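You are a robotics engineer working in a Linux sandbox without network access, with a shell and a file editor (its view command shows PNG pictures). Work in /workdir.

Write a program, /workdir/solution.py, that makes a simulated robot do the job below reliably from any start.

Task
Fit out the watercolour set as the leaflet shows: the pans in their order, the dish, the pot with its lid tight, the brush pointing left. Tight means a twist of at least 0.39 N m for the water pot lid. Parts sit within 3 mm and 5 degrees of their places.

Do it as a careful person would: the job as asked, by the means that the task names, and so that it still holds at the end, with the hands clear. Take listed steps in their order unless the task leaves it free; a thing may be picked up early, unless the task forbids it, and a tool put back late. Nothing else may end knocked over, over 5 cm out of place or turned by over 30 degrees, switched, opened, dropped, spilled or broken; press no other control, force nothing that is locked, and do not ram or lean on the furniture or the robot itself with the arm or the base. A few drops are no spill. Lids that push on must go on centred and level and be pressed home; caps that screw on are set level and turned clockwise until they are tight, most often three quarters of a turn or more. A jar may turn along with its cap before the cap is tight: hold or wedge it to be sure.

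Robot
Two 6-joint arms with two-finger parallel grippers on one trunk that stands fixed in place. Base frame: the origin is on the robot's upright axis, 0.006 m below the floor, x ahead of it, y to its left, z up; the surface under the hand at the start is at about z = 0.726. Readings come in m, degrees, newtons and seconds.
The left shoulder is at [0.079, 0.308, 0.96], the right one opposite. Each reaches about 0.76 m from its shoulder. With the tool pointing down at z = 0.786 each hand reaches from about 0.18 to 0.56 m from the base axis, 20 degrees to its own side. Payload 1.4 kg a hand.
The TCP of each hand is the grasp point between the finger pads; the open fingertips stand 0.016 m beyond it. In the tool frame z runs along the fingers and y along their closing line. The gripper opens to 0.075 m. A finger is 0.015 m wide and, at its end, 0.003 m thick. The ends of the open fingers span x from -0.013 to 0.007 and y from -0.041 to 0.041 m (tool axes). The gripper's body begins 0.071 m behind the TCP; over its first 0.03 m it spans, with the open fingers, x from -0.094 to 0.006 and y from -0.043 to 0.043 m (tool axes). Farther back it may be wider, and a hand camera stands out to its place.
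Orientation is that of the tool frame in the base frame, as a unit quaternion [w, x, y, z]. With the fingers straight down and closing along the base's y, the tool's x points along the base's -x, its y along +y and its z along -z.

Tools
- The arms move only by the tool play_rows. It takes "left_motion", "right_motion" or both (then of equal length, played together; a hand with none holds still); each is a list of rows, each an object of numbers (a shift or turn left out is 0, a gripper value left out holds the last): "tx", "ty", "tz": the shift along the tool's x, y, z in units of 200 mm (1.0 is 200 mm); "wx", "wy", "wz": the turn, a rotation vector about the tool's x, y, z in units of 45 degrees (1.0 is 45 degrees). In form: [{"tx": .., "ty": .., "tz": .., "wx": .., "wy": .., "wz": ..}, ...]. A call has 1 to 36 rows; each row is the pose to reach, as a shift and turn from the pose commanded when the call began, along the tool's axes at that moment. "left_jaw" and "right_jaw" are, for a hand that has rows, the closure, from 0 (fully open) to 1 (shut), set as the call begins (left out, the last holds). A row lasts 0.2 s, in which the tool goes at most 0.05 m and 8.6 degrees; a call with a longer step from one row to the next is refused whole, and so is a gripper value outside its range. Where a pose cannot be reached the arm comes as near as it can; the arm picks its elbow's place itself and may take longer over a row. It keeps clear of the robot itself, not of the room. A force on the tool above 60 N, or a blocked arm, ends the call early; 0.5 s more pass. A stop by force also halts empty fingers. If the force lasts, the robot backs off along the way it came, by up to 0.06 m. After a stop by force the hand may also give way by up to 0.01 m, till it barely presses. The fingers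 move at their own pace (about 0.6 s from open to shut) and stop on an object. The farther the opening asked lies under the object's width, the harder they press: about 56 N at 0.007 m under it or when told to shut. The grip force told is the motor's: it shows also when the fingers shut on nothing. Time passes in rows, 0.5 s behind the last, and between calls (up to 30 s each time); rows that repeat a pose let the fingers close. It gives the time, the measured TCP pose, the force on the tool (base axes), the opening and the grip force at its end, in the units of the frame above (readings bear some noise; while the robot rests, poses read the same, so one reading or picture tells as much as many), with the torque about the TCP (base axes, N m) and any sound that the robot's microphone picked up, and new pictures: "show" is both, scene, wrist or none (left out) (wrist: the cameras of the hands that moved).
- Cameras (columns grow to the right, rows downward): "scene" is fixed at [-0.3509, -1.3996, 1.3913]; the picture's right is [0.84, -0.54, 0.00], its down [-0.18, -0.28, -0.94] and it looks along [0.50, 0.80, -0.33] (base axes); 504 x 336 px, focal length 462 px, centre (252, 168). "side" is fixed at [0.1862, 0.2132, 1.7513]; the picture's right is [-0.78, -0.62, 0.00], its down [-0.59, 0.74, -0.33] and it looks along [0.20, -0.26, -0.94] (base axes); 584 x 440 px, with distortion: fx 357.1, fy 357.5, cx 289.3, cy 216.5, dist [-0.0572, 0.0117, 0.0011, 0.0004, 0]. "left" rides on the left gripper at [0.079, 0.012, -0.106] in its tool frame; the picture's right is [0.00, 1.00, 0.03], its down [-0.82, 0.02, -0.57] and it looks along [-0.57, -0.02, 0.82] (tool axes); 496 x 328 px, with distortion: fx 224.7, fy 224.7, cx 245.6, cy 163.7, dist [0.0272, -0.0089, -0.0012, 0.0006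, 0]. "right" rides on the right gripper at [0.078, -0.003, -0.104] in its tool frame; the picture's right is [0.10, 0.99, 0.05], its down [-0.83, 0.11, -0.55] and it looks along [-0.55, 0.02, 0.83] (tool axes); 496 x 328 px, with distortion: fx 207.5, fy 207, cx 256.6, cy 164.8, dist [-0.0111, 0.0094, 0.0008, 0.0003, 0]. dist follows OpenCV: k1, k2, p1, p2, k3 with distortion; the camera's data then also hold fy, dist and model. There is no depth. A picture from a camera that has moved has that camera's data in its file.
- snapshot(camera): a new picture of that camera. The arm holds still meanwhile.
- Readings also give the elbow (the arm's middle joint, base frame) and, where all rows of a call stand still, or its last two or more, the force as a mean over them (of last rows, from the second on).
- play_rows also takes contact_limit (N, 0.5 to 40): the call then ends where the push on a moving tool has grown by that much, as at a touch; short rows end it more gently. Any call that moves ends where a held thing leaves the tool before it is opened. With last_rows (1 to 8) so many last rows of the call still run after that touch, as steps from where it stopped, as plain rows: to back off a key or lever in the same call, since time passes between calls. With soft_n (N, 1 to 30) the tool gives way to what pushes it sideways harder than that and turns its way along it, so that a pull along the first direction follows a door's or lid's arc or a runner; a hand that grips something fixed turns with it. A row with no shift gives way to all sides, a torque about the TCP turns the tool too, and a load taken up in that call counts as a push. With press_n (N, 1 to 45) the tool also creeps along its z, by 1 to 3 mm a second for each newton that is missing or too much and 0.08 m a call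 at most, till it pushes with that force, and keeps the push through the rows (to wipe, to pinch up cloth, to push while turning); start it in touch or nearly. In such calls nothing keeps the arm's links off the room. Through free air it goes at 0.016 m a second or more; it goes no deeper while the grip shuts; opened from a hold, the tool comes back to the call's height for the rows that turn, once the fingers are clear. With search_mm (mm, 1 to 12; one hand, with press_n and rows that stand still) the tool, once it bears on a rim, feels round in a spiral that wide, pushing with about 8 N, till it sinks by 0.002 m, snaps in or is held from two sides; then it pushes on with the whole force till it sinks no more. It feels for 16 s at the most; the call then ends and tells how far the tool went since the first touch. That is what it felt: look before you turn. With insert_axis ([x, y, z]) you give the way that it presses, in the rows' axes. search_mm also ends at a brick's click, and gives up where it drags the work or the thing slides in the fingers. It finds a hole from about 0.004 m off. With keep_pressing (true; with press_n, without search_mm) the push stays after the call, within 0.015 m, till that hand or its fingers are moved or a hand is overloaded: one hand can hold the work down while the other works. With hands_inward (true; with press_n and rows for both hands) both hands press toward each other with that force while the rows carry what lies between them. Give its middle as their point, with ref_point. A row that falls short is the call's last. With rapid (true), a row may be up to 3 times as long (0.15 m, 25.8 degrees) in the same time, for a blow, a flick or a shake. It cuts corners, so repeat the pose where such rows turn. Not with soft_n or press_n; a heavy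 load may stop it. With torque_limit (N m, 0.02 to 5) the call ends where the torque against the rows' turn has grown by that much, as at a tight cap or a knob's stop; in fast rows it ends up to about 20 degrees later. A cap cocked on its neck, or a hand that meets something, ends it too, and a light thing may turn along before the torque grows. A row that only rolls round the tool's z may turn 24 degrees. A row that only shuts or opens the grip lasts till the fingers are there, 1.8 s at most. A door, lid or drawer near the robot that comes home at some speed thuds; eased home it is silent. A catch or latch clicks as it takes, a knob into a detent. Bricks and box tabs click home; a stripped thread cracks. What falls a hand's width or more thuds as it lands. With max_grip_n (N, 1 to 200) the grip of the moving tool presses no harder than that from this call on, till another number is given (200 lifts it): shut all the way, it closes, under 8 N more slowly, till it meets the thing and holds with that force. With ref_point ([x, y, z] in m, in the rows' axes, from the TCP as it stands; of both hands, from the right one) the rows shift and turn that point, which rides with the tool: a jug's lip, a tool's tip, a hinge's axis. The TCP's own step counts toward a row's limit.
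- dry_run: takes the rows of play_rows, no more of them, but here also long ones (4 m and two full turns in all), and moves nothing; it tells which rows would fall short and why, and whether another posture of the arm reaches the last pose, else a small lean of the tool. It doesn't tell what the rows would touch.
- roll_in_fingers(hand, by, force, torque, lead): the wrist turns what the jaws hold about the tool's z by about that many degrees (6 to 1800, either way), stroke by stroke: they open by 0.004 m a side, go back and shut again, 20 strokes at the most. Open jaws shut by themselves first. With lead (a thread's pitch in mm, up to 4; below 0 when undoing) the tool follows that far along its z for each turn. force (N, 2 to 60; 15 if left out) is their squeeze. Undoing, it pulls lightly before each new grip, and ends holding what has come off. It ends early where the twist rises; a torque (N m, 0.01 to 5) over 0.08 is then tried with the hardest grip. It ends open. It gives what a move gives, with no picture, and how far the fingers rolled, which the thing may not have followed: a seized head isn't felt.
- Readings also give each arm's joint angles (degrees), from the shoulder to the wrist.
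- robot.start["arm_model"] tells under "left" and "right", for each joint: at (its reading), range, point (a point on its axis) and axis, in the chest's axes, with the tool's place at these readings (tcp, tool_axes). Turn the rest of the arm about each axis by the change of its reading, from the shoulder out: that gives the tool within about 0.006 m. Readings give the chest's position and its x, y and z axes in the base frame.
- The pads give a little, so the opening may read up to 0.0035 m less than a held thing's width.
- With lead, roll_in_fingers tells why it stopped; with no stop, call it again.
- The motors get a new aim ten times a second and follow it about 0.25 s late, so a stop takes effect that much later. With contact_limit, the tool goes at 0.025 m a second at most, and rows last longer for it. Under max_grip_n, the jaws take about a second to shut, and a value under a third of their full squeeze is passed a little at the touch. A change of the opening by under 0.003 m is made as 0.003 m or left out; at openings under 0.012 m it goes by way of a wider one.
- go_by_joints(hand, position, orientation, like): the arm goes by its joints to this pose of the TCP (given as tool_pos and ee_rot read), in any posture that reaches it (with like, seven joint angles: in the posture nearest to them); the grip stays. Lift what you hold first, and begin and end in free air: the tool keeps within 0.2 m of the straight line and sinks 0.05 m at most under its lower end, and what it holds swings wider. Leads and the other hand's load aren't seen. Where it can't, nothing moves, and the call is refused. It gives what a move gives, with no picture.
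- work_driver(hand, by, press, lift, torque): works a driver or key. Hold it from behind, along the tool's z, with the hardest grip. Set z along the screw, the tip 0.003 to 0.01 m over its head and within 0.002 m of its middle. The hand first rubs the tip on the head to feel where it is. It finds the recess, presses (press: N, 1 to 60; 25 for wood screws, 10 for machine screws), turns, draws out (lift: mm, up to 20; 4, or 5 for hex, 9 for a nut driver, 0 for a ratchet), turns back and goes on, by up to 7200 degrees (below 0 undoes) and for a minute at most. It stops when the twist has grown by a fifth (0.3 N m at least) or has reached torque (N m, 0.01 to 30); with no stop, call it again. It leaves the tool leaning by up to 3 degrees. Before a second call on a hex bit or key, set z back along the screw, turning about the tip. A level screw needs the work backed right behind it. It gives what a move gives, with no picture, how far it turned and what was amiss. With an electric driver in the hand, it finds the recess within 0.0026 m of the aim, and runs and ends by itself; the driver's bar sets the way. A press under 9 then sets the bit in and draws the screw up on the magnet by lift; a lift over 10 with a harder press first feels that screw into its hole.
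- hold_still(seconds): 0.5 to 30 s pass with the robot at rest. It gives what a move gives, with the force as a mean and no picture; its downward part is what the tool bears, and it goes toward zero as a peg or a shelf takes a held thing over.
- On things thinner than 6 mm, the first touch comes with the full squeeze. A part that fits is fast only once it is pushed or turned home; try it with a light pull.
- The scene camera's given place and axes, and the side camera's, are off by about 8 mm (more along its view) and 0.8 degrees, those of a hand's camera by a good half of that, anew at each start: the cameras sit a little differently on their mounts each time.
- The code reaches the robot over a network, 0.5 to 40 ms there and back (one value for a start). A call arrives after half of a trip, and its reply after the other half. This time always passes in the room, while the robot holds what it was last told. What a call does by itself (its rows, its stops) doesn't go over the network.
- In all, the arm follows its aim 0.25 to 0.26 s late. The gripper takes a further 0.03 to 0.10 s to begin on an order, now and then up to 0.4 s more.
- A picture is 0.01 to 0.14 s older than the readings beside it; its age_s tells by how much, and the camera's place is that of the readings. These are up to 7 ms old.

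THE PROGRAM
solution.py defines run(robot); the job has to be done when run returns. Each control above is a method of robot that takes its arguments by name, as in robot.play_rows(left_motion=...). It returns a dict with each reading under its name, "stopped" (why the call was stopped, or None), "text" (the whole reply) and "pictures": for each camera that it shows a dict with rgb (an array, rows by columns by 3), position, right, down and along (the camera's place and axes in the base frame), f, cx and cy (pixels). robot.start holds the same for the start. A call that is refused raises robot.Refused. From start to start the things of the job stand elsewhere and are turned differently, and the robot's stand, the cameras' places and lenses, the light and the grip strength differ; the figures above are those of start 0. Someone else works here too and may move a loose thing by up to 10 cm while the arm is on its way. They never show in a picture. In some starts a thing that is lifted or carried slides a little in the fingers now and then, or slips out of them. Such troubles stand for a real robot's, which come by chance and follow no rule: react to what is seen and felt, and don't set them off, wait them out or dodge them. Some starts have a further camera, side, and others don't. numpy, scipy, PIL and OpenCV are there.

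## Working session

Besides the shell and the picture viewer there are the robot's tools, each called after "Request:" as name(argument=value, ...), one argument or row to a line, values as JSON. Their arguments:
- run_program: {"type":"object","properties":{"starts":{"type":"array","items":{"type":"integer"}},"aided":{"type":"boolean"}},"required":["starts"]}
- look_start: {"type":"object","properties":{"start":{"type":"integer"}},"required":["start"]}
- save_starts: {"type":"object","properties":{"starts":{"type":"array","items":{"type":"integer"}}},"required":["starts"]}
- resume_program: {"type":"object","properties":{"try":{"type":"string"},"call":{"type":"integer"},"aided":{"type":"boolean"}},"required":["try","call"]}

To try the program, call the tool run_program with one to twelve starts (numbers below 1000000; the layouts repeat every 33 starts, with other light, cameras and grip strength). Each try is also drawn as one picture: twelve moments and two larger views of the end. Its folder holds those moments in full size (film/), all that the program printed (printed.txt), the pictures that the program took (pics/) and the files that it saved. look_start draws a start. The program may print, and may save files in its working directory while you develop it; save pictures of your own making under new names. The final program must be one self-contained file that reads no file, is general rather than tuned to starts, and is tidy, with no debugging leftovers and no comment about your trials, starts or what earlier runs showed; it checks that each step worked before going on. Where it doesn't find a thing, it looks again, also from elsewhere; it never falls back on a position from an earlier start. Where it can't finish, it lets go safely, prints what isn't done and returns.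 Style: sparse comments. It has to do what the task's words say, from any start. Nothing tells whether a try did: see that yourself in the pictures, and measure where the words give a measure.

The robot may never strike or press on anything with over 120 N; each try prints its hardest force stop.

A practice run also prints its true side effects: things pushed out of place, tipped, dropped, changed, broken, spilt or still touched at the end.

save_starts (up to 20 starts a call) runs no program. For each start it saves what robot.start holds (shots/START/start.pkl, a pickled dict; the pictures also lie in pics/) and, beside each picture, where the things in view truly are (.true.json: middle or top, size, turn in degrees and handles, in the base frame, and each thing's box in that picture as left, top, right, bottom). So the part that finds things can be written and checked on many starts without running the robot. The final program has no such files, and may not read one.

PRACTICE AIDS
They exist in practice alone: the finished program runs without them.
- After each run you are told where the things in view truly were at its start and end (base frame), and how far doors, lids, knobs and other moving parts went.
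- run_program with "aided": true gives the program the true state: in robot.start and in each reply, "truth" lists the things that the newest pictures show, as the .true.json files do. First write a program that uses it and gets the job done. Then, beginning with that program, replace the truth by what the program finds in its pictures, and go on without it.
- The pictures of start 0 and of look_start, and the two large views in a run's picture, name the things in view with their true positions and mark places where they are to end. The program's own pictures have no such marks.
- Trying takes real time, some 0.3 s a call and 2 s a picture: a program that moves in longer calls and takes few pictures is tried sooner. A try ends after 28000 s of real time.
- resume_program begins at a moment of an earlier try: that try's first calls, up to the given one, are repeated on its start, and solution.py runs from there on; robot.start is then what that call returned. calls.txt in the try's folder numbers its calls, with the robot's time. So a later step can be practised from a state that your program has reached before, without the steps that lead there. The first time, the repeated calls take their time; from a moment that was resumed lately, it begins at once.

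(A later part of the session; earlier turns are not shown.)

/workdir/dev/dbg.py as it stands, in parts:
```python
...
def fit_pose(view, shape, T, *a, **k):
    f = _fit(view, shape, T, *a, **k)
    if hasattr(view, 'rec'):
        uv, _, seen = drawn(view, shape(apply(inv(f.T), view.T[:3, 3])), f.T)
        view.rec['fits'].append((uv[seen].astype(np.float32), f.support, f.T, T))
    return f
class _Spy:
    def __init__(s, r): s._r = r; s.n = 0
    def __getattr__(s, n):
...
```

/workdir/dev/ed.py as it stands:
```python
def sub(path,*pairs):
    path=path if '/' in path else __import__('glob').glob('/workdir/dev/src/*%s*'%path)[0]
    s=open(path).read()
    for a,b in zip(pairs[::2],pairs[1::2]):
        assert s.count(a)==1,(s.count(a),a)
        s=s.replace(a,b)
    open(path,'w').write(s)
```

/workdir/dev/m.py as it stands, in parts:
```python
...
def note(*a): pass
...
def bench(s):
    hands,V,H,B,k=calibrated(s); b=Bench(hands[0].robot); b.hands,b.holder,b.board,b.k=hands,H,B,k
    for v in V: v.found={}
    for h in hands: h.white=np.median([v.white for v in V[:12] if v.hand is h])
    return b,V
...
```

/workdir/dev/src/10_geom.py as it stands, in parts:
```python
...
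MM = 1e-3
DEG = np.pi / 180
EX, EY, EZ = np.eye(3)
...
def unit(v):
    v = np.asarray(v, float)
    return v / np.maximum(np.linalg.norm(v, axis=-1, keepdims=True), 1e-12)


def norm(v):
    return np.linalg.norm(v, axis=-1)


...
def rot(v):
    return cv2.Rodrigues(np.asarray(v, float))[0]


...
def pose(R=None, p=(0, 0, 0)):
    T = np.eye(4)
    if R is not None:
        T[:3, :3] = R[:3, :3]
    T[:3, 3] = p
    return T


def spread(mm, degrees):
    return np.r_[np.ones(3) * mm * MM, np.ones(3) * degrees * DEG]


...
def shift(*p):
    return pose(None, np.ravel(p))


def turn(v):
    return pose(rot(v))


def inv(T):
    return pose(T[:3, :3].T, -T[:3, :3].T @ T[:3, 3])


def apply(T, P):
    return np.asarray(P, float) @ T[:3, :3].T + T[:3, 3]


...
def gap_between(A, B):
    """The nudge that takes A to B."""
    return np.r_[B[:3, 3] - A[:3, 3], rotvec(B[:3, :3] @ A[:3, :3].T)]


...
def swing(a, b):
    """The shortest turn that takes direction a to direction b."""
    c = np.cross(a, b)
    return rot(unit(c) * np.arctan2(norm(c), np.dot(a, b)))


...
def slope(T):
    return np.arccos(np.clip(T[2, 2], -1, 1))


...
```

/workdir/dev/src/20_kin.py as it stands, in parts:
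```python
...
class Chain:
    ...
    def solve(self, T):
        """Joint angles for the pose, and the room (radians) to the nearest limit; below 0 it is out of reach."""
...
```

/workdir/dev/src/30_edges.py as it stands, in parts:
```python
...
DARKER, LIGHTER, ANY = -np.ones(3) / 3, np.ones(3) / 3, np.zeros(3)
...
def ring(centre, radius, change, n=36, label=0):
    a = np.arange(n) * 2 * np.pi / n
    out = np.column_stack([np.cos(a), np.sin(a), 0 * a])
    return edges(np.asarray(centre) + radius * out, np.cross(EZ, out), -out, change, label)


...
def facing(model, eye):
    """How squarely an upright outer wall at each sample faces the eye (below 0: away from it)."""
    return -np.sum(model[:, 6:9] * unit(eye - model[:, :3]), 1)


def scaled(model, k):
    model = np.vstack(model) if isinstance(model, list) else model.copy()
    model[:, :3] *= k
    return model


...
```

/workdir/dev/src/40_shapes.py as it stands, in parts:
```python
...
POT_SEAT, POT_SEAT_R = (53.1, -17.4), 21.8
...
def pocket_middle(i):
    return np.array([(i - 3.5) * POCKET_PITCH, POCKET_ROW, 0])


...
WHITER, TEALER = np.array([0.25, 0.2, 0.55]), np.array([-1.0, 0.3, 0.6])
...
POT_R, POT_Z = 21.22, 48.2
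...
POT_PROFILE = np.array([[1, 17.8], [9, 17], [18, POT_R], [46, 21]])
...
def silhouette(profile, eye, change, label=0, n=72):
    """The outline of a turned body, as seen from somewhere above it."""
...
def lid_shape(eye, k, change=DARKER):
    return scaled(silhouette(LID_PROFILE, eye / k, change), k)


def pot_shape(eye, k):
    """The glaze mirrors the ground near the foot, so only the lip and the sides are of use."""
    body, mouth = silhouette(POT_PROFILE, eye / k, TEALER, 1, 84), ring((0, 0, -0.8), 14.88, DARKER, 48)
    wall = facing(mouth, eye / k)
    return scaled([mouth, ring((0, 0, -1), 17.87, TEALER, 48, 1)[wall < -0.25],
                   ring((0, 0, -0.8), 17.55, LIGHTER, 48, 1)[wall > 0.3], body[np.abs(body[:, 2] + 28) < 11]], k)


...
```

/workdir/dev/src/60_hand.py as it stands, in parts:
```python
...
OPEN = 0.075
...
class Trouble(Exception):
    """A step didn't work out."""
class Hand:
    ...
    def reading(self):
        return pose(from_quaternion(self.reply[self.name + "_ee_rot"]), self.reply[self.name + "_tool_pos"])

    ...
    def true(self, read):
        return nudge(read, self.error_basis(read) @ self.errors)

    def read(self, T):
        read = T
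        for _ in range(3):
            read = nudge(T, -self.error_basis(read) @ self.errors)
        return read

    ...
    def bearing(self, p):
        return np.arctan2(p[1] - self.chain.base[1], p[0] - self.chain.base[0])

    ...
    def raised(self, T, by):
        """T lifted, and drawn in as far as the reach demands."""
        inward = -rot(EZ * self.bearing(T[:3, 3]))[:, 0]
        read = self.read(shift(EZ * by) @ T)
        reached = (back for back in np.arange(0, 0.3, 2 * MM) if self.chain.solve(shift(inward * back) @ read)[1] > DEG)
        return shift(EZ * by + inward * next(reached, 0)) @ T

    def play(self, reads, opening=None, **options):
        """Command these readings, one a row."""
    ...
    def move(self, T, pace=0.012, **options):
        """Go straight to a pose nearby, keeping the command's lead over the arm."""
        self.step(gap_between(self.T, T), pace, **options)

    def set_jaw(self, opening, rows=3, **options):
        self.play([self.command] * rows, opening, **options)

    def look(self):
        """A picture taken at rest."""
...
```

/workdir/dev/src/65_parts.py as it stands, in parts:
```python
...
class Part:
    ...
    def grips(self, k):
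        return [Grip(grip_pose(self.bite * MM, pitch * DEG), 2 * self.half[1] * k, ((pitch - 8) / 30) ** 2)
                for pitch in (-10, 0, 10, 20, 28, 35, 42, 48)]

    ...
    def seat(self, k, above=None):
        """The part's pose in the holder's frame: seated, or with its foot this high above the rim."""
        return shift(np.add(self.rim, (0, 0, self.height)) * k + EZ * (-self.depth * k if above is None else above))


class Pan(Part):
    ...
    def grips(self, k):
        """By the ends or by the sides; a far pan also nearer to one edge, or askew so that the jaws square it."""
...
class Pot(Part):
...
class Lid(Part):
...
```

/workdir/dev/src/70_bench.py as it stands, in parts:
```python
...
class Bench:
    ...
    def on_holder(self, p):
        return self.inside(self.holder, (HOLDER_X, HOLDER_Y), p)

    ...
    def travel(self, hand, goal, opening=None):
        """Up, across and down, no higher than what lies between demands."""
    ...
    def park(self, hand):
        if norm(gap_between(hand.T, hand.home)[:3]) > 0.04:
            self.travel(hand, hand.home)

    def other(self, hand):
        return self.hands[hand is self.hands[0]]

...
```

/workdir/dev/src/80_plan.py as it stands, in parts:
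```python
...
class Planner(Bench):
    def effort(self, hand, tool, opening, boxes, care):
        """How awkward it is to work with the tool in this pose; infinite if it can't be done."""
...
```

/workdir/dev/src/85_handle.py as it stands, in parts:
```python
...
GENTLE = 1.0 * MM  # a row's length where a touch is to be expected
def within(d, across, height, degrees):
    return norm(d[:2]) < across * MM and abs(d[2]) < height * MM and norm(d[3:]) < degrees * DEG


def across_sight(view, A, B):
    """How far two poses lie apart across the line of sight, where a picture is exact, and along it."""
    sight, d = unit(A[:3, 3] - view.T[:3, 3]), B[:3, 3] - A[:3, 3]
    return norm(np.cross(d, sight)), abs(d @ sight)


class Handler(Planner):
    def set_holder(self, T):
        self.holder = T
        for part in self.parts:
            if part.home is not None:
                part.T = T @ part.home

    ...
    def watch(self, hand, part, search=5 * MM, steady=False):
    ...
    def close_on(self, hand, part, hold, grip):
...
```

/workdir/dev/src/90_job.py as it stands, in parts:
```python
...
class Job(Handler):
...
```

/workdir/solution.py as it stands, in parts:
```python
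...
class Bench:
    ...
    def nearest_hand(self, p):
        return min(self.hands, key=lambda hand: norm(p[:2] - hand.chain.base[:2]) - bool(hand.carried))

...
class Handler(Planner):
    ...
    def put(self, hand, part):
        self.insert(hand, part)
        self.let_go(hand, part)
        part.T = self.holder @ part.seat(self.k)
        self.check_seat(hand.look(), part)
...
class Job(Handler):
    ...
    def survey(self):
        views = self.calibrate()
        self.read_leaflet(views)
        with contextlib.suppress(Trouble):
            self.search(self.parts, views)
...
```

View /workdir/dev/a.png

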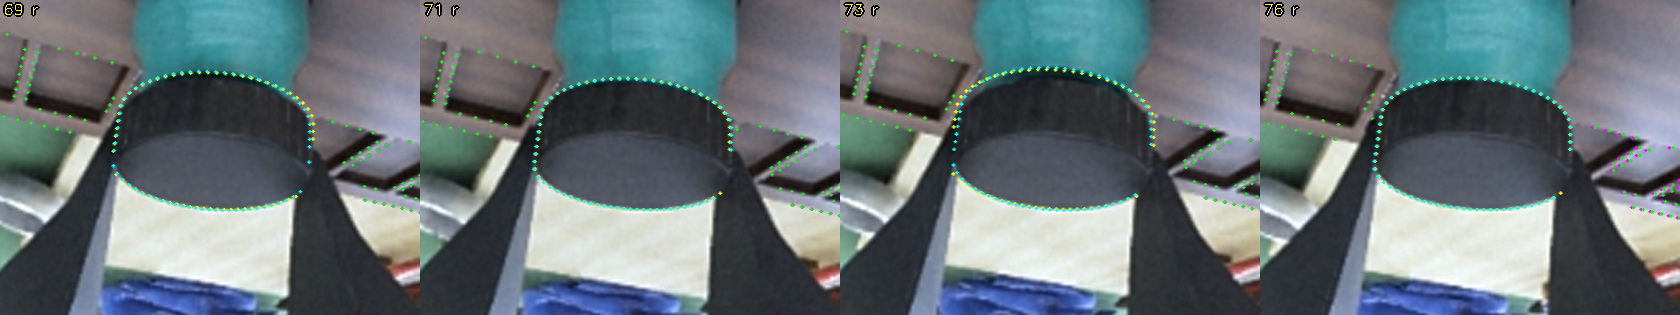

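```bash
cd /workdir/dev && cat src/50_detect.py
```

```text
# ---------------------------------------------------------------- finding things

TABLE_X, TABLE_Y = np.arange(0.05, 0.9, 6 * MM), np.arange(-0.7, 0.7, 6 * MM)


def redness(image):
    return np.log((image[..., 0] + 8) / (image[..., 1] + 8))


def refine_holder(view, T, k, shape):
    """Pull the outline onto the picture from far off, then try the inner edges both ways round."""
    def outline(eye):
        model = holder_shape(eye, k)
        model = model[(model[:, 12] == 21) | (model[:, 12] == 20) & ~model[:, 9:12].any(1)]
        model[:, 9:12] = (0.55, -1.0, 0.0)
        return model

    loose = spread(30, 5)
    T = fit_pose(view, outline, T, loose / 4, reaches=(14, 10, 7, 5)).T
    fits = [fit_pose(view, shape, T @ turn(EZ * a), loose, 8 * MM, reaches=(4, 3, 3, 2, 1.5)) for a in (0, np.pi)]
    return max(fits, key=lambda fit: fit.support)


def whole_holder(fit, seats=(8, 9)):
    """The empty round seats have to agree, or the fit could be a pocket off."""
    if fit.support < 0.68 or fit.count < 150:
        return False
    model, _, error, trust = fit.data
    return all(np.sum((model[:, 12] == seat) & (np.abs(error) < 0.9) & (trust > 0.3)) >= 12 for seat in seats)


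def find_slabs(evidence, z, half):
    """Poses of a rectangle that covers the evidence, one for each direction, the best first."""
    cell = TABLE_X[1] - TABLE_X[0]
    n = int(norm(half) / cell) + 6
    X, Y = np.meshgrid(*[np.arange(-n, n + 1) * cell] * 2)
    found = []
    for a in np.arange(-90, 90, 4) * DEG:
        out = np.maximum(np.abs(X * np.cos(a) + Y * np.sin(a)) - half[0], np.abs(Y * np.cos(a) - X * np.sin(a)) - half[1])
        kernel = (out < 0) - 1.0 * ((out > 8 * MM) & (out < 32 * MM))
        score = cv2.filter2D(evidence.astype(np.float32), -1, kernel.astype(np.float32), borderType=cv2.BORDER_CONSTANT)
        i, j = np.unravel_index(score.argmax(), score.shape)
        found.append((score[i, j] / np.abs(kernel).sum(), pose(rot(EZ * a), (TABLE_X[j], TABLE_Y[i], z))))
    return [T for score, T in sorted(found, key=lambda f: -f[0]) if score > 0.22]


def find_holder(view, z, k, shape, seats):
    image, valid = view.plan(shift(0, 0, z), TABLE_X, TABLE_Y)
    if valid.sum() < 500:
        return None
    red, light = redness(image), image.mean(2)
    pale = np.median(red[valid & (light >= np.percentile(light[valid], 92))])
    brown = np.clip((red - np.clip(pale, -0.05, 0.12) - 0.11) / 0.08, -1, 1) * valid
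    fits = (refine_holder(view, T, k, shape) for T in find_slabs(brown, z, np.array([HOLDER_X, HOLDER_Y]) * k)[:3])
    return next((fit for fit in fits if whole_holder(fit, seats)), None)


def find_board(views, z, k):
    votes, count = 0, 0
    for view in views:
        image, valid = view.plan(shift(0, 0, z), TABLE_X, TABLE_Y)
        red, light = redness(image), image.mean(2)
        pale = (red > -0.1) & (red < 0.3) & (light > 0.72 * np.percentile(light * valid, 98))
        votes, count = votes + valid * (1.0 * pale - (red < -0.13)), count + valid
    return next(iter(find_slabs(votes / (count + 1), z, np.array([BOARD_X, BOARD_Y]) * k)), None)


def board_rays(view, board, k):
    """A few lines of sight (camera axes) that graze the board's edges, each with its edge sample."""
    fit = fit_pose(view, lambda eye: board_shape(eye, k), board, np.r_[[6 * MM] * 3, [0.6 * DEG] * 3],
                   reaches=(12, 8, 5, 3, 2))
    if fit.count < 15:
        return []
    model, target, error, trust = fit.data
    out = []
    for inward in (EX, -EX, EY, -EY):
        good = np.flatnonzero((model[:, 6:9] @ inward > 0.5) & (np.abs(error) < 0.6) & (trust > 0.6))
        for i in good[[1, -2]] if len(good) > 9 else ():
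            out.append((view.rays(target[i]) @ view.T[:3, :3], model[i, :3] / k, model[i, 3:6]))
    return out


def spots(view, model, plane, xs, ys, yaws, least, count):
    """The best places of a flat edge model in the picture laid onto a plane."""
    image, valid = view.plan(plane, xs, ys)
    change, cell = model[0, 9:12], xs[1] - xs[0]
    grey = cv2.GaussianBlur(image @ change.astype(np.float32), (0, 0), 0.7)
    level = cv2.blur(image.mean(2), (7, 7)) + 30
    gx, gy = [cv2.Sobel(grey, cv2.CV_32F, *d) / 8 / level * valid for d in ((1, 0), (0, 1))]
    size = np.sqrt(gx * gx + gy * gy + 0.012 ** 2)
    pad = int(norm(model[:, :2]).max() / cell) + 2
    maps = [np.pad(cv2.dilate(np.maximum((gx * float(np.cos(a)) + gy * float(np.sin(a))) / size, 0) ** 4, None), pad)
            for a in np.arange(24) * 15 * DEG]
    scores = np.zeros((len(yaws),) + grey.shape, np.float32)
    for score, yaw in zip(scores, yaws):
        R = rot(EZ * yaw)
        for row in model[::max(1, len(model) // 32)]:
            x, y = np.rint(R[:2] @ row[:3] / cell).astype(int) + pad
            normal = R @ row[6:9] * np.sign(row[9:12] @ change)
            score += maps[round(np.arctan2(normal[1], normal[0]) / (15 * DEG)) % 24][y:y + len(ys), x:x + len(xs)]
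    best = scores.max(0) / len(model[::max(1, len(model) // 32)])
    peaks = np.argwhere((best >= cv2.dilate(best, np.ones((15, 15)))) & (best > least))
    return [plane @ pose(rot(EZ * yaws[scores[:, i, j].argmax()]), (xs[j], ys[i], 0))
            for i, j in sorted(peaks, key=lambda p: -best[tuple(p)])[:count]]


def colours_at(view, T, points):
    uv = view.project(apply(T, points[:, :3]))
    return view.sample(uv)[view.sees(uv) | (view.sees(uv).sum() < 9)]


def looks_like_pan(view, T, k):
    paint = colours_at(view, T, rectangle((0, 0, 0), 6, 13, ANY, 3) * k)
    rim = colours_at(view, T, rectangle((0, 0, 0), PAN_X - 0.5, PAN_Y - 0.5, ANY, 3) * k).min(1)
    return paint.std(0).mean() < 0.05 * view.white and np.percentile(rim, 65) > 0.5 * view.white


def looks_like_dish(view, T, k):
    glaze = colours_at(view, T, np.vstack([ring((0, 0, 0), r, ANY, 16) for r in (6, 15, 24)]) * k)
    return np.percentile(glaze.min(1), 15) > 0.4 * view.white and np.median(glaze.min(1) / glaze.max(1)) > 0.74


def looks_like_pot(view, T, k):
    red, green, blue = np.median(colours_at(view, T, np.vstack([ring((0, 0, z), 10, ANY, 16) for z in (0, -20)]) * k), 0)
    return min(green, blue) > 1.25 * red + 4 and 0.65 < (blue + 3) / (green + 3) < 1.5


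def looks_like_lid(view, T, k):
    top = colours_at(view, T, np.vstack([ring((0, 0, 0), r, ANY, 16) for r in (6, 15)]) * k)
    return top.std(0).mean() < 0.05 * view.white and np.ptp(top.mean(0)) < 0.3 * top.mean() + 6


def looks_like_brush(view, T, k):
    handle, hair = [redness(colours_at(view, T, line(a * EX, b * EX, EY, ANY, 4) * k)) for a, b in ((-28, 80), (-85, -40))]
    return np.percentile(handle, 20) > max(0.25, np.median(hair))


PAINTS = {"yellow": (1.0, 0.92, 0.38), "orange": (0.98, 0.62, 0.3), "red": (0.88, 0.22, 0.24),
          "purple": (0.6, 0.28, 0.74), "blue": (0.22, 0.4, 0.82), "green": (0.3, 0.7, 0.35),
          "brown": (0.58, 0.34, 0.23), "black": (0.25, 0.25, 0.25)}


def paint_costs(tints):
    """How unlike each paint (rows) each of the tints (columns) is. A tint is a colour divided by white."""
    def features(c):
        chroma = c - c.mean(1, keepdims=True)
        return np.hstack([chroma / (norm(chroma)[:, None] + 0.1), c])
    return norm(features(np.array(list(PAINTS.values())))[:, None] - features(np.array(tints))) ** 2


def tint_of(view, T, k):
    paint = np.median(colours_at(view, T, rectangle((0, 0, 0), 6, 13, ANY, 3) * k), 0)
    return paint / view.hand.white


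def sightings(view, part, ground, k):
    """Fits of all that looks like this part, standing on ground of about that height."""
    middle = view.on_plane((view.c[0], 0.4 * view.h), ground + part.top * k)
    span = np.arange(-180, 181) * np.clip(norm(middle - view.T[:3, 3]) / 200, 0.8 * MM, 1.6 * MM)
    flat = part.outline(EZ, k)
    yaws = np.arange(0, part.period, 3.5 / max(part.half)) if part.period else [0.0]
    found = []
    for T in spots(view, flat[flat[:, 12] == 0], shift(middle), span, span, yaws, 0.45, part.tries):
        fits = [fit_pose(view, lambda eye: part.outline(eye, k), start, np.r_[[8 * MM] * 3, 7 * DEG, 7 * DEG, 10 * DEG],
                         search=max(part.half) * k / 4) for start in part.mistakes(T, k)]
        found += [fit for fit in fits if fit.count > 0.62 * len(flat) and fit.support > 0.72 and part.check(view, fit.T, k)]
    return found


def read_panel(view, sheet):
    """The tints of the eight pans in the leaflet's view from above, left to right, if the picture shows it."""
    xs, ys = np.arange(-0.3, 0.42, 2.5 * MM), np.arange(-0.03, 0.3, 2.5 * MM)
    for k in (0.36 * MM, 0.33 * MM, 0.39 * MM):
        frame = scaled(rectangle((0, 0, 0), HOLDER_X, HOLDER_Y, DARKER, 9, 0, 6), k)
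        for T in spots(view, frame, sheet, xs, ys, np.array([-4, 0, 4]) * DEG, 0.55, 4):
            fit = fit_pose(view, lambda eye: frame, T, np.r_[[20 * MM] * 3, [8 * DEG] * 3], reaches=(5, 3, 2, 1.5))
            pans = np.array([pocket_middle(i) for i in range(8)])
            uv = view.project(apply(fit.T, np.vstack([pans, [(*DISH_SEAT, 0), (*POT_SEAT, 0), (0, 0, 0)]]) * k))
            light = view.sample(uv).mean(1)
            if fit.count > 0.8 * len(frame) and view.sees(uv).all() and light[8] > 1.6 * max(light[9:]):
                return np.mean([colours_at(view, fit.T, (pans + y * EY) * k) for y in (-8, 0, 8)], 0) / light[8]
    return None
```

```bash
cd /workdir/dev && python - <<'E'
from ed import sub
sub('shapes','POT_PROFILE = np.array([[1, 17.8], [9, 17], [18, POT_R], [46, 21]])','POT_PROFILE = np.array([[0.1, 17.8], [8, 17], [17, POT_R], [45, 21]])\nFOOT_PROFILE = np.array([[0, 19.6], [1.6, 21], [30, POT_R]])',
'POT_R, POT_Z = 21.22, 48.2','POT_R, POT_Z, JAR_Z = 21.22, 48.2, 52.0',
'ring((0, 0, -0.8), 14.88, DARKER, 48)','ring((0, 0, 0), 14.88, DARKER, 48)',
'ring((0, 0, -1), 17.87,','ring((0, 0, -0.1), 17.87,','ring((0, 0, -0.8), 17.55,','ring((0, 0, 0), 17.55,',
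'''def brush_shape''','''def jar_shape(eye, k):
    down = (JAR_Z - POT_Z) * EZ
    body = silhouette(POT_PROFILE, eye / k + down, TEALER, 1, 84)
    return np.vstack([lid_shape(eye, k, ANY), scaled(body[np.abs(body[:, 2] + 32) < 8] - np.r_[down, np.zeros(10)], k)])


def foot_shape(eye, k):
    """The pot seen from below, in a frame that lies in its bottom and points down."""
    body = silhouette(FOOT_PROFILE, eye / k, TEALER, 0, 96)
    return scaled(body[body[:, 2] > -29], k)


def brush_shape''')
sub('parts','period, tries, lean, leeway = 0.0, 6, 0.0, 2.0','period, tries, lean, tip, leeway, push = 0.0, 6, 0.0, 1.0, 2.0, 0.0',
'POT_Z, 14.0, 25.0, (*POT_SEAT, 0)\n    outline, check = staticmethod(pot_shape), staticmethod(looks_like_pot)','POT_Z, 13.4, 25.0, (*POT_SEAT, 0)\n    outline, check, push = staticmethod(pot_shape), staticmethod(looks_like_pot), 2.5',
'LID_Z, 8.7, 9.0,','LID_Z, 5.8, 9.0,',
'outline, check = staticmethod(lid_shape), staticmethod(looks_like_lid)','outline, check, lean, tip = staticmethod(lid_shape), staticmethod(looks_like_lid), 1.3, -0.9',
'''class Brush''','''class Jar(Part):
    """The pot with its lid screwed on."""
    half, height, depth, bite, rim, push = Lid.half, JAR_Z, Pot.depth, Lid.bite, Pot.rim, Pot.push
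    outline, shape, check = staticmethod(jar_shape), staticmethod(jar_shape), staticmethod(looks_like_lid)


class Brush''')
sub('edges','search=0.0, turns=(0,), reaches=(3, 2, 1.5)):','search=0.0, turns=(0,), reaches=(3, 2, 1.5), plane=np.eye(4)):',
'moves = np.array([(x, y, 0) for x in span for y in span if np.hypot(x, y) <= search + step / 2])',
'moves = np.array([(x, y) for x in span for y in span if np.hypot(x, y) <= search + step / 2]) @ plane[:3, :2].T')
sub('handle','''        if not steady or fit is loose or across_sight(view, part.T, fit.T)[0] > 0.7 * MM:
            part.T = fit.T
''','''        across, along = across_sight(view, part.T, fit.T)
        if not steady or fit is loose:
            part.T = fit.T
        elif across > 0.7 * MM:
            part.T = shift(unit(part.T[:3, 3] - view.T[:3, 3]) * (np.clip(along, -across, across) - along)) @ fit.T
''','return norm(np.cross(d, sight)), abs(d @ sight)','return norm(np.cross(d, sight)), d @ sight',
'and along < 3.5 * MM','and abs(along) < 3.5 * MM',
'np.array([-3.2 * corner[1], 5 * corner[0], 0]) * lean * DEG','np.array([-3.2 * corner[1], 5 * corner[0], 0]) * lean * part.tip * DEG',
'd[2] = max(d[2], -hand.slack - max(height(), 0))','d[2] = max(d[2], -hand.slack - max(height(), part.push * MM))',
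'self.watch(hand, part, steady=pace == GENTLE)','self.watch(hand, part, steady=True)',
'''    def close_on(self, hand, part, hold, grip):
        for above, across, height, pace in ((part.bite + 10, 2, 4, 12 * MM), (0, 2.5, 1, 2.5 * MM)):
            for _ in range(6):
                d = gap_between(hand.T, hand.raised(part.T @ hold, above * MM))
                note('reach', above, d / U)
                if within(d, across, height, 2):
                    break
                hand.step(d, pace, opening=grip.opening)
                self.watch(hand, part)
            if not within(d, 6, 5, 6):
                raise Trouble("the %s is out of reach" % part.name)
        hand.set_jaw(0, 5, max_grip_n=40)
''','''    def close_on(self, hand, part, hold, grip, from_above=True):
        for above, across, height, pace in [(part.bite + 10, 2, 4, 12 * MM)] * from_above + [(0, 2.5, 1, 2.5 * MM)]:
            for _ in range(6):
                d = gap_between(hand.T, hand.raised(part.T @ hold, above * MM))
                note('reach', above, d / U)
                if within(d, across, height, 2):
                    break
                hand.step(d, pace, opening=grip.opening)
                self.watch(hand, part)
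            if not within(d, 6, 5, 6):
                raise Trouble("the %s is out of reach" % part.name)
        hand.set_jaw(0, 5, max_grip_n=part.squeeze)
''',
'''        self.close_on(hand, part, hold, grip)
        hand.move''','''        self.close_on(hand, part, hold, grip)
        hand.move''')
sub('parts','period, tries, lean, tip, leeway, push = 0.0, 6, 0.0, 1.0, 2.0, 0.0','period, tries, lean, tip, leeway, push, squeeze = 0.0, 6, 0.0, 1.0, 2.0, 0.0, 40',
'outline, check, lean, tip = staticmethod(lid_shape), staticmethod(looks_like_lid), 1.3, -0.9','outline, check, lean, tip, squeeze = staticmethod(lid_shape), staticmethod(looks_like_lid), 1.3, -0.9, 200',
'half, height, depth, bite, rim, push = Lid.half, JAR_Z, Pot.depth, Lid.bite, Pot.rim, Pot.push','half, height, depth, bite, rim, push, squeeze = Lid.half, JAR_Z, Pot.depth, Lid.bite, Pot.rim, Pot.push, Lid.squeeze')
sub('bench','''        self.parts = self.pans +''','''        self.jar, self.tight = Jar("closed pot"), False
        self.parts = self.pans +''')
sub('job','class Job(Handler)','class Job(Closer)')
E
cat > src/88_lid.py <<'E'
# ---------------------------------------------------------------- screwing the lid on

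RUN_DOWN = 560 * DEG
TWIST = 0.72  # N m as read: the 0.39 asked for, the wrist's friction and a margin
FOOT = shift(0, 0, -JAR_Z) @ turn(EX * np.pi)
CLASP = np.array([0, 0, 9 * MM])  # where the pot's axis passes through the helping hand's frame
CLASP_DEPTH = 43.0  # how far under the lid's top that is


class Closer(Handler):
    def spin(self, hand, T, angle):
        """Turn the hand about the z axis of frame T."""
        start, n = hand.true(hand.command), int(np.ceil(abs(angle) / (7 * DEG) + 1e-6))
        axis = shift(start[:3, 3] - hand.T[:3, 3]) @ T
        rows = [hand.read(axis @ turn(EZ * angle * (i + 1) / n) @ inv(axis) @ start) for i in range(n)]
        hand.play(rows + rows[-1:])

    def best_stroke(self):
        """Hand, grip, first tool pose and angle of a long clockwise stroke on the lid, from whose end it can be lifted."""
        boxes, best, step = self.boxes(self.lid, self.pot), (np.inf,), 15 * DEG
        for hand, grip in itertools.product(self.hands, self.lid.grips(self.k)):
            tools = [self.lid.T @ turn(-EZ * step * i) @ grip.T for i in range(24)] * 2
            cost = [self.effort(hand, tool, grip.opening, boxes, 0.5) for tool in tools[:24]] * 2
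            for first, n in itertools.product(range(24), range(3, 11)):
                total = max(cost[first:first + n + 1]) + 10 / n + (np.pi - slope(grip.T)) / (15 * DEG)
                if total < best[0]:
                    total += self.effort(hand, shift(0, 0, 0.025) @ tools[first + n], grip.opening, boxes, 0) / 2
                    best = min(best, (total, hand, grip, tools[first], n * step), key=lambda b: b[0])
        if best[0] == np.inf:
            raise Trouble("no way to turn the lid")
        note('stroke', best[0], best[1].name, 180 - slope(best[2].T) / DEG, best[4] / DEG)
        return best[1:]

    def screw_down(self):
        """Run the lid down on the seated pot, which turns along once the lid is snug, and lift both by the lid."""
        lid, jar = self.lid, self.jar
        hand, grip, tool, stroke = self.best_stroke()
        hold = inv(lid.T) @ tool
        self.park(self.other(hand))
        self.travel(hand, hand.raised(tool, 0.04), OPEN)
        self.watch(hand, lid, 18 * MM)
        for i in range(int(np.ceil(RUN_DOWN / stroke))):
            if i:
                hand.step(EZ * max(3 * MM - hand.slack, 0))
                hand.carried.clear()
                hand.set_jaw(grip.opening + 6 * MM)
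                self.spin(hand, lid.T, stroke)
                self.watch(hand, lid, 8 * MM)
            self.close_on(hand, lid, hold, grip, not i)
            hand.step(-EZ * (hand.slack + MM), GENTLE)
            self.spin(hand, hand.T @ hand.carried[lid], -stroke)
            st('stroke', hand)
        hand.step(EZ * 0.016, 2 * MM)
        hand.move(hand.raised(hand.T, 0.02), 4 * MM)
        view = self.watch(hand, lid, 8 * MM)
        left_behind = fit_pose(view, lambda eye: pot_shape(eye, self.k), self.pot.T, spread(3, 1), 6 * MM)
        note('left behind', left_behind.support)
        if left_behind.support > 0.6:
            raise Trouble("the lid hasn't caught the thread")
        self.parts[9:11], jar.T = [jar], lid.T
        hand.carried[jar] = hand.carried.pop(lid)

    def clasp(self, helper, T):
        """The helping hand's pose, from the side and square to the axis of the pot at T."""
        p = apply(T, (0, 0, -CLASP_DEPTH * self.k))
        return pose(swing(EZ, T[:3, 2]) @ helper.facing(p, 90 * DEG)[:3, :3], p) @ shift(-CLASP)

    def meeting(self, hand):
        """A low pose for the closed pot at which both hands have room, with a finger on the lid toward the helper."""
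        helper, grip, boxes = self.other(hand), inv(hand.carried[self.jar]), self.boxes(self.jar)
        best = np.inf, None
        for z, x, y in itertools.product(np.arange(0.14, 0.24, 0.015), np.arange(0.28, 0.53, 0.04), np.arange(-0.24, 0.25, 0.04)):
            p = np.array([x, y, self.table + z])
            cost, clasp = 15 * z + 0.3 * (self.on_holder(p) > -0.03), self.clasp(helper, shift(p))
            for back in (0, 0.05, 0.1):
                cost += self.effort(helper, clasp @ shift(0, 0, -back), OPEN, boxes, 0) if cost < best[0] else 0
            for half in (0, np.pi):
                total, T = cost, pose(rot(EZ * (helper.bearing(p) - np.arctan2(grip[1, 1], grip[0, 1]) + half)), p)
                for a in (-25, 25):
                    total += self.effort(hand, T @ turn(EZ * a * DEG) @ grip, hand.gap, boxes, 0) if total < best[0] else 0
                best = min(best, (total, T), key=lambda b: b[0])
        if best[1] is None:
            raise Trouble("no room for both hands at the pot")
        note('meeting', best[0], best[1][:3, 3] * 1000)
        return best[1]

    def clasp_pot(self, hand, helper):
        """Guide the helping hand round the pot by its own camera."""
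        foot = pose(FOOT, FOOT[:3, 3] * self.k)
        T = hand.T @ hand.carried[self.jar]
        self.travel(helper, self.clasp(helper, T) @ shift(0, 0, -0.1), OPEN)
        for back, search, close in ((0.045, 0.03, 3), (0, 8 * MM, 1.5)):
            for _ in range(7):
                view = helper.look()
                fit = fit_pose(view, lambda eye: foot_shape(eye, self.k), T @ foot, spread(10, np.array([1.5, 1.5, 0.03])), search,
                               reaches=(5, 4, 3, 2, 1.5), plane=view.T)
                note('foot', fit.support, fit.count, gap_between(T @ foot, fit.T) / U)
                if fit.support < 0.5:
                    raise Trouble("the helping hand doesn't see the pot")
                T = fit.T @ inv(foot)
                d = gap_between(helper.T, self.clasp(helper, T) @ shift(0, 0, -back))
                note('clasp', d / U)
                if within(d, close, 3, 2):
                    break
                helper.step(d, 4 * MM)

    def tighten(self, hand):
        """One hand holds the pot from the side while the other turns the lid, a stroke at a time."""
        helper, jar = self.other(hand), self.jar
        axis = lambda: hand.T @ hand.carried[jar]
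        twist = lambda: -np.dot(hand.reply[hand.name + "_ft_torque"], hand.reading[:3, 2])
        self.travel(hand, self.meeting(hand) @ turn(EZ * 20 * DEG) @ inv(hand.carried[jar]))
        self.watch(hand, jar, 8 * MM)
        self.clasp_pot(hand, helper)
        for _ in range(18):
            helper.set_jaw(0, 5, max_grip_n=200)
            st('clasped %.1f' % (helper.gap * 1000), hand)
            if abs(helper.gap - 2 * POT_R * self.k + 1.5 * MM) > 3.5 * MM:
                raise Trouble("the helping hand missed the pot")
            for steps in range(1, 9):
                self.spin(hand, axis(), -5 * DEG)
                st('twist', hand)
                if twist() > TWIST:
                    self.tight = True
                    break
            helper.set_jaw(helper.gap + 0.016, 4)
            if self.tight:
                break
            self.spin(hand, axis(), 40 * DEG)
        helper.move(helper.T @ shift(0, 0, -0.1), 6 * MM)
        self.park(helper)
E
cat >> dbg.py <<'E'
def st(tag, hand):
    T = {t['name']: t for t in getattr(hand.robot, 'truth', [])}; r = hand.reply; o = 'left' if hand.name == 'right' else 'right'
    g = lambda n: (T[n]['centre'], T[n]['yaw'], T[n]['tilt']) if n in T else (0, 0, 0)
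    p, l = g('water pot'), g('water pot lid')
    note('ST', tag, 'Mz', float(np.dot(r[hand.name + '_ft_torque'], -hand.reading[:3, 2])), 'F', r[hand.name + '_contact_force'], r[o + '_contact_force'], r[o + '_ft_torque'][2], 'lag', gap_between(hand.command, hand.reading)[5] / DEG, 'pot', p[1:], 'rel', (l[1] - p[1]) % 360, 'call', hand.robot.n)
E
sed -i "s/def __init__(s, r): s._r = r; s.n = 0/def __init__(s, r): s._r = r; s.n = 0; s.truth = []/" dbg.py
cat > t.py <<'E'
from m import *
import m,time
m.note=lambda *a: print(*a)
for s in (0,1,3,6,10,12):
    b0,V=bench(s); b=Job(b0.hands[0].robot); b.hands,b.holder,b.board,b.k=b0.hands,b0.holder,b0.board,b0.k
    for i,p in enumerate(b.pans): p.rim=pocket_middle(i)
    for p in b.parts[:11]: p.home=p.seat(b.k)
    b.set_holder(b.holder); t=time.time()
    hand,grip,tool,stroke=b.best_stroke(); t1=time.time()
    b.parts[9:11]=[b.jar]; hand.carried[b.jar]=inv(grip.T)
    T=b.meeting(hand); h=b.other(hand); print(s,b.table,t1-t,time.time()-t1,h.chain.solve(b.clasp(h,T))[0]/DEG,h.chain.solve(b.clasp(h,T)@shift(0,0,-.1))[0]/DEG)
print(h.chain.limits/DEG)
E
python t.py
```

```text
stroke 1.01283629362104 right 0.0 149.99999999999997
meeting 2.9627986192173155 [ 440.    -240.     912.358]
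0 0.7273581546267077 0.3587491512298584 0.47493624687194824 [ 54.849  57.283  94.476 -61.757  90.005   0.002] [ 54.85   45.37  124.283 -79.652  90.006   0.002]
stroke 1.0 right 0.0 149.99999999999997
meeting 3.5219137463866836 [ 440.    -240.     900.569]
1 0.7155691657593163 0.48163771629333496 0.8744335174560547 [ 54.861  59.433  93.811 -63.243  89.999  -0.001] [ 54.861  48.103 123.607 -81.709  89.999  -0.001]
stroke 1.0 right 0.0 149.99999999999997
meeting 3.7922983832335007 [ 440.    -240.     920.154]
3 0.7201544349418403 0.5262043476104736 0.9239447116851807 [ 54.863  56.169  94.688 -60.862  89.996  -0.002] [ 54.862  43.912 124.514 -78.431  89.995  -0.002]
stroke 1.0 right 0.0 149.99999999999997
meeting 3.159639969197507 [ 440.    -240.     930.119]
6 0.7301191466351039 0.5491695404052734 0.612586259841919 [ 54.829  54.975  94.88  -59.851  89.991  -0.003] [ 54.827  42.345 124.727 -77.068  89.989  -0.003]
stroke 4.672550511991285 left 35.0 74.99999999999999
meeting 2.775000000000001 [520.    240.    898.266]
10 0.713265861151714 0.17248845100402832 0.44597792625427246 [ 49.559  68.175  75.039 -53.217  90.002   0.002] [ 49.56   53.802 109.785 -73.59   90.002   0.002]Traceback (most recent call last):
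  File "/workdir/dev/t.py", line 5, in <module>
    b0,V=bench(s); b=Job(b0.hands[0].robot); b.hands,b.holder,b.board,b.k=b0.hands,b0.holder,b0.board,b0.k
         ~~~~~^^^
  File "/workdir/dev/m.py", line 82, in bench
    hands,V,H,B,k=calibrated(s); b=Bench(hands[0].robot); b.hands,b.holder,b.board,b.k=hands,H,B,k
                  ~~~~~~~~~~^^^
  File "/workdir/dev/m.py", line 78, in calibrated
    hands,V,H,k=replay(s); H,B,k,E=pickle.load(open('/workdir/dev/calib.pkl','rb'))[s]
                ~~~~~~^^^
  File "/workdir/dev/m.py", line 71, in replay
    st,L=recs('010_start%d'%s); H,k=L[0]['H'],L[0]['k']
         ~~~~^^^^^^^^^^^^^^^^^
  File "/workdir/dev/m.py", line 60, in recs
    L=pickle.load(open(rundir(run)+'/log.pkl','rb')); return L[0],L[1:]
                       ~~~~~~^^^^^
  File "/workdir/dev/m.py", line 58, in rundir
    def rundir(run): return sorted(glob.glob(f'/workdir/runs/*{run}'))[-1]
                            ~~~~~~~~~~~~~~~~~~~~~~~~~~~~~~~~~~~~~~~~~~^^^^
IndexError: list index out of range
```

```bash
cd /workdir/dev && python - <<'E'
from ed import sub
sub('lid','helper.facing(p, 90 * DEG)','helper.facing(p, 85 * DEG)','for back in (0, 0.05, 0.1):','for back in (0, STAND_BY / 2, STAND_BY):',
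'self.clasp(helper, T) @ shift(0, 0, -0.1), OPEN','self.clasp(helper, T) @ shift(0, 0, -STAND_BY), OPEN','helper.T @ shift(0, 0, -0.1)','helper.T @ shift(0, 0, -STAND_BY)',
'CLASP_DEPTH = 43.0','STAND_BY = 0.07\nCLASP_DEPTH = 43.0','((0.045, 0.03, 3)','((0.035, 0.03, 3)')
sub('./dbg.py','def st(tag, hand):\n','def st(tag, hand):\n    hand.look()\n')
E
cat > exp7.py <<'E'
TWIST = 1.5
def run(robot):
    b = Job(robot); b.survey(); b.fit(b.pot); b.fit(b.lid)
    b.screw_down(); hand = b.nearest_hand(b.jar.T[:3, 3]); b.tighten(hand); b.put(hand, b.jar); b.park(hand)
E
cat src/*.py exp7.py dbg.py > ../solution.py; python -m pyflakes ../solution.py 2>&1 | head
```

```text
python3.13: No module named pyflakes
```

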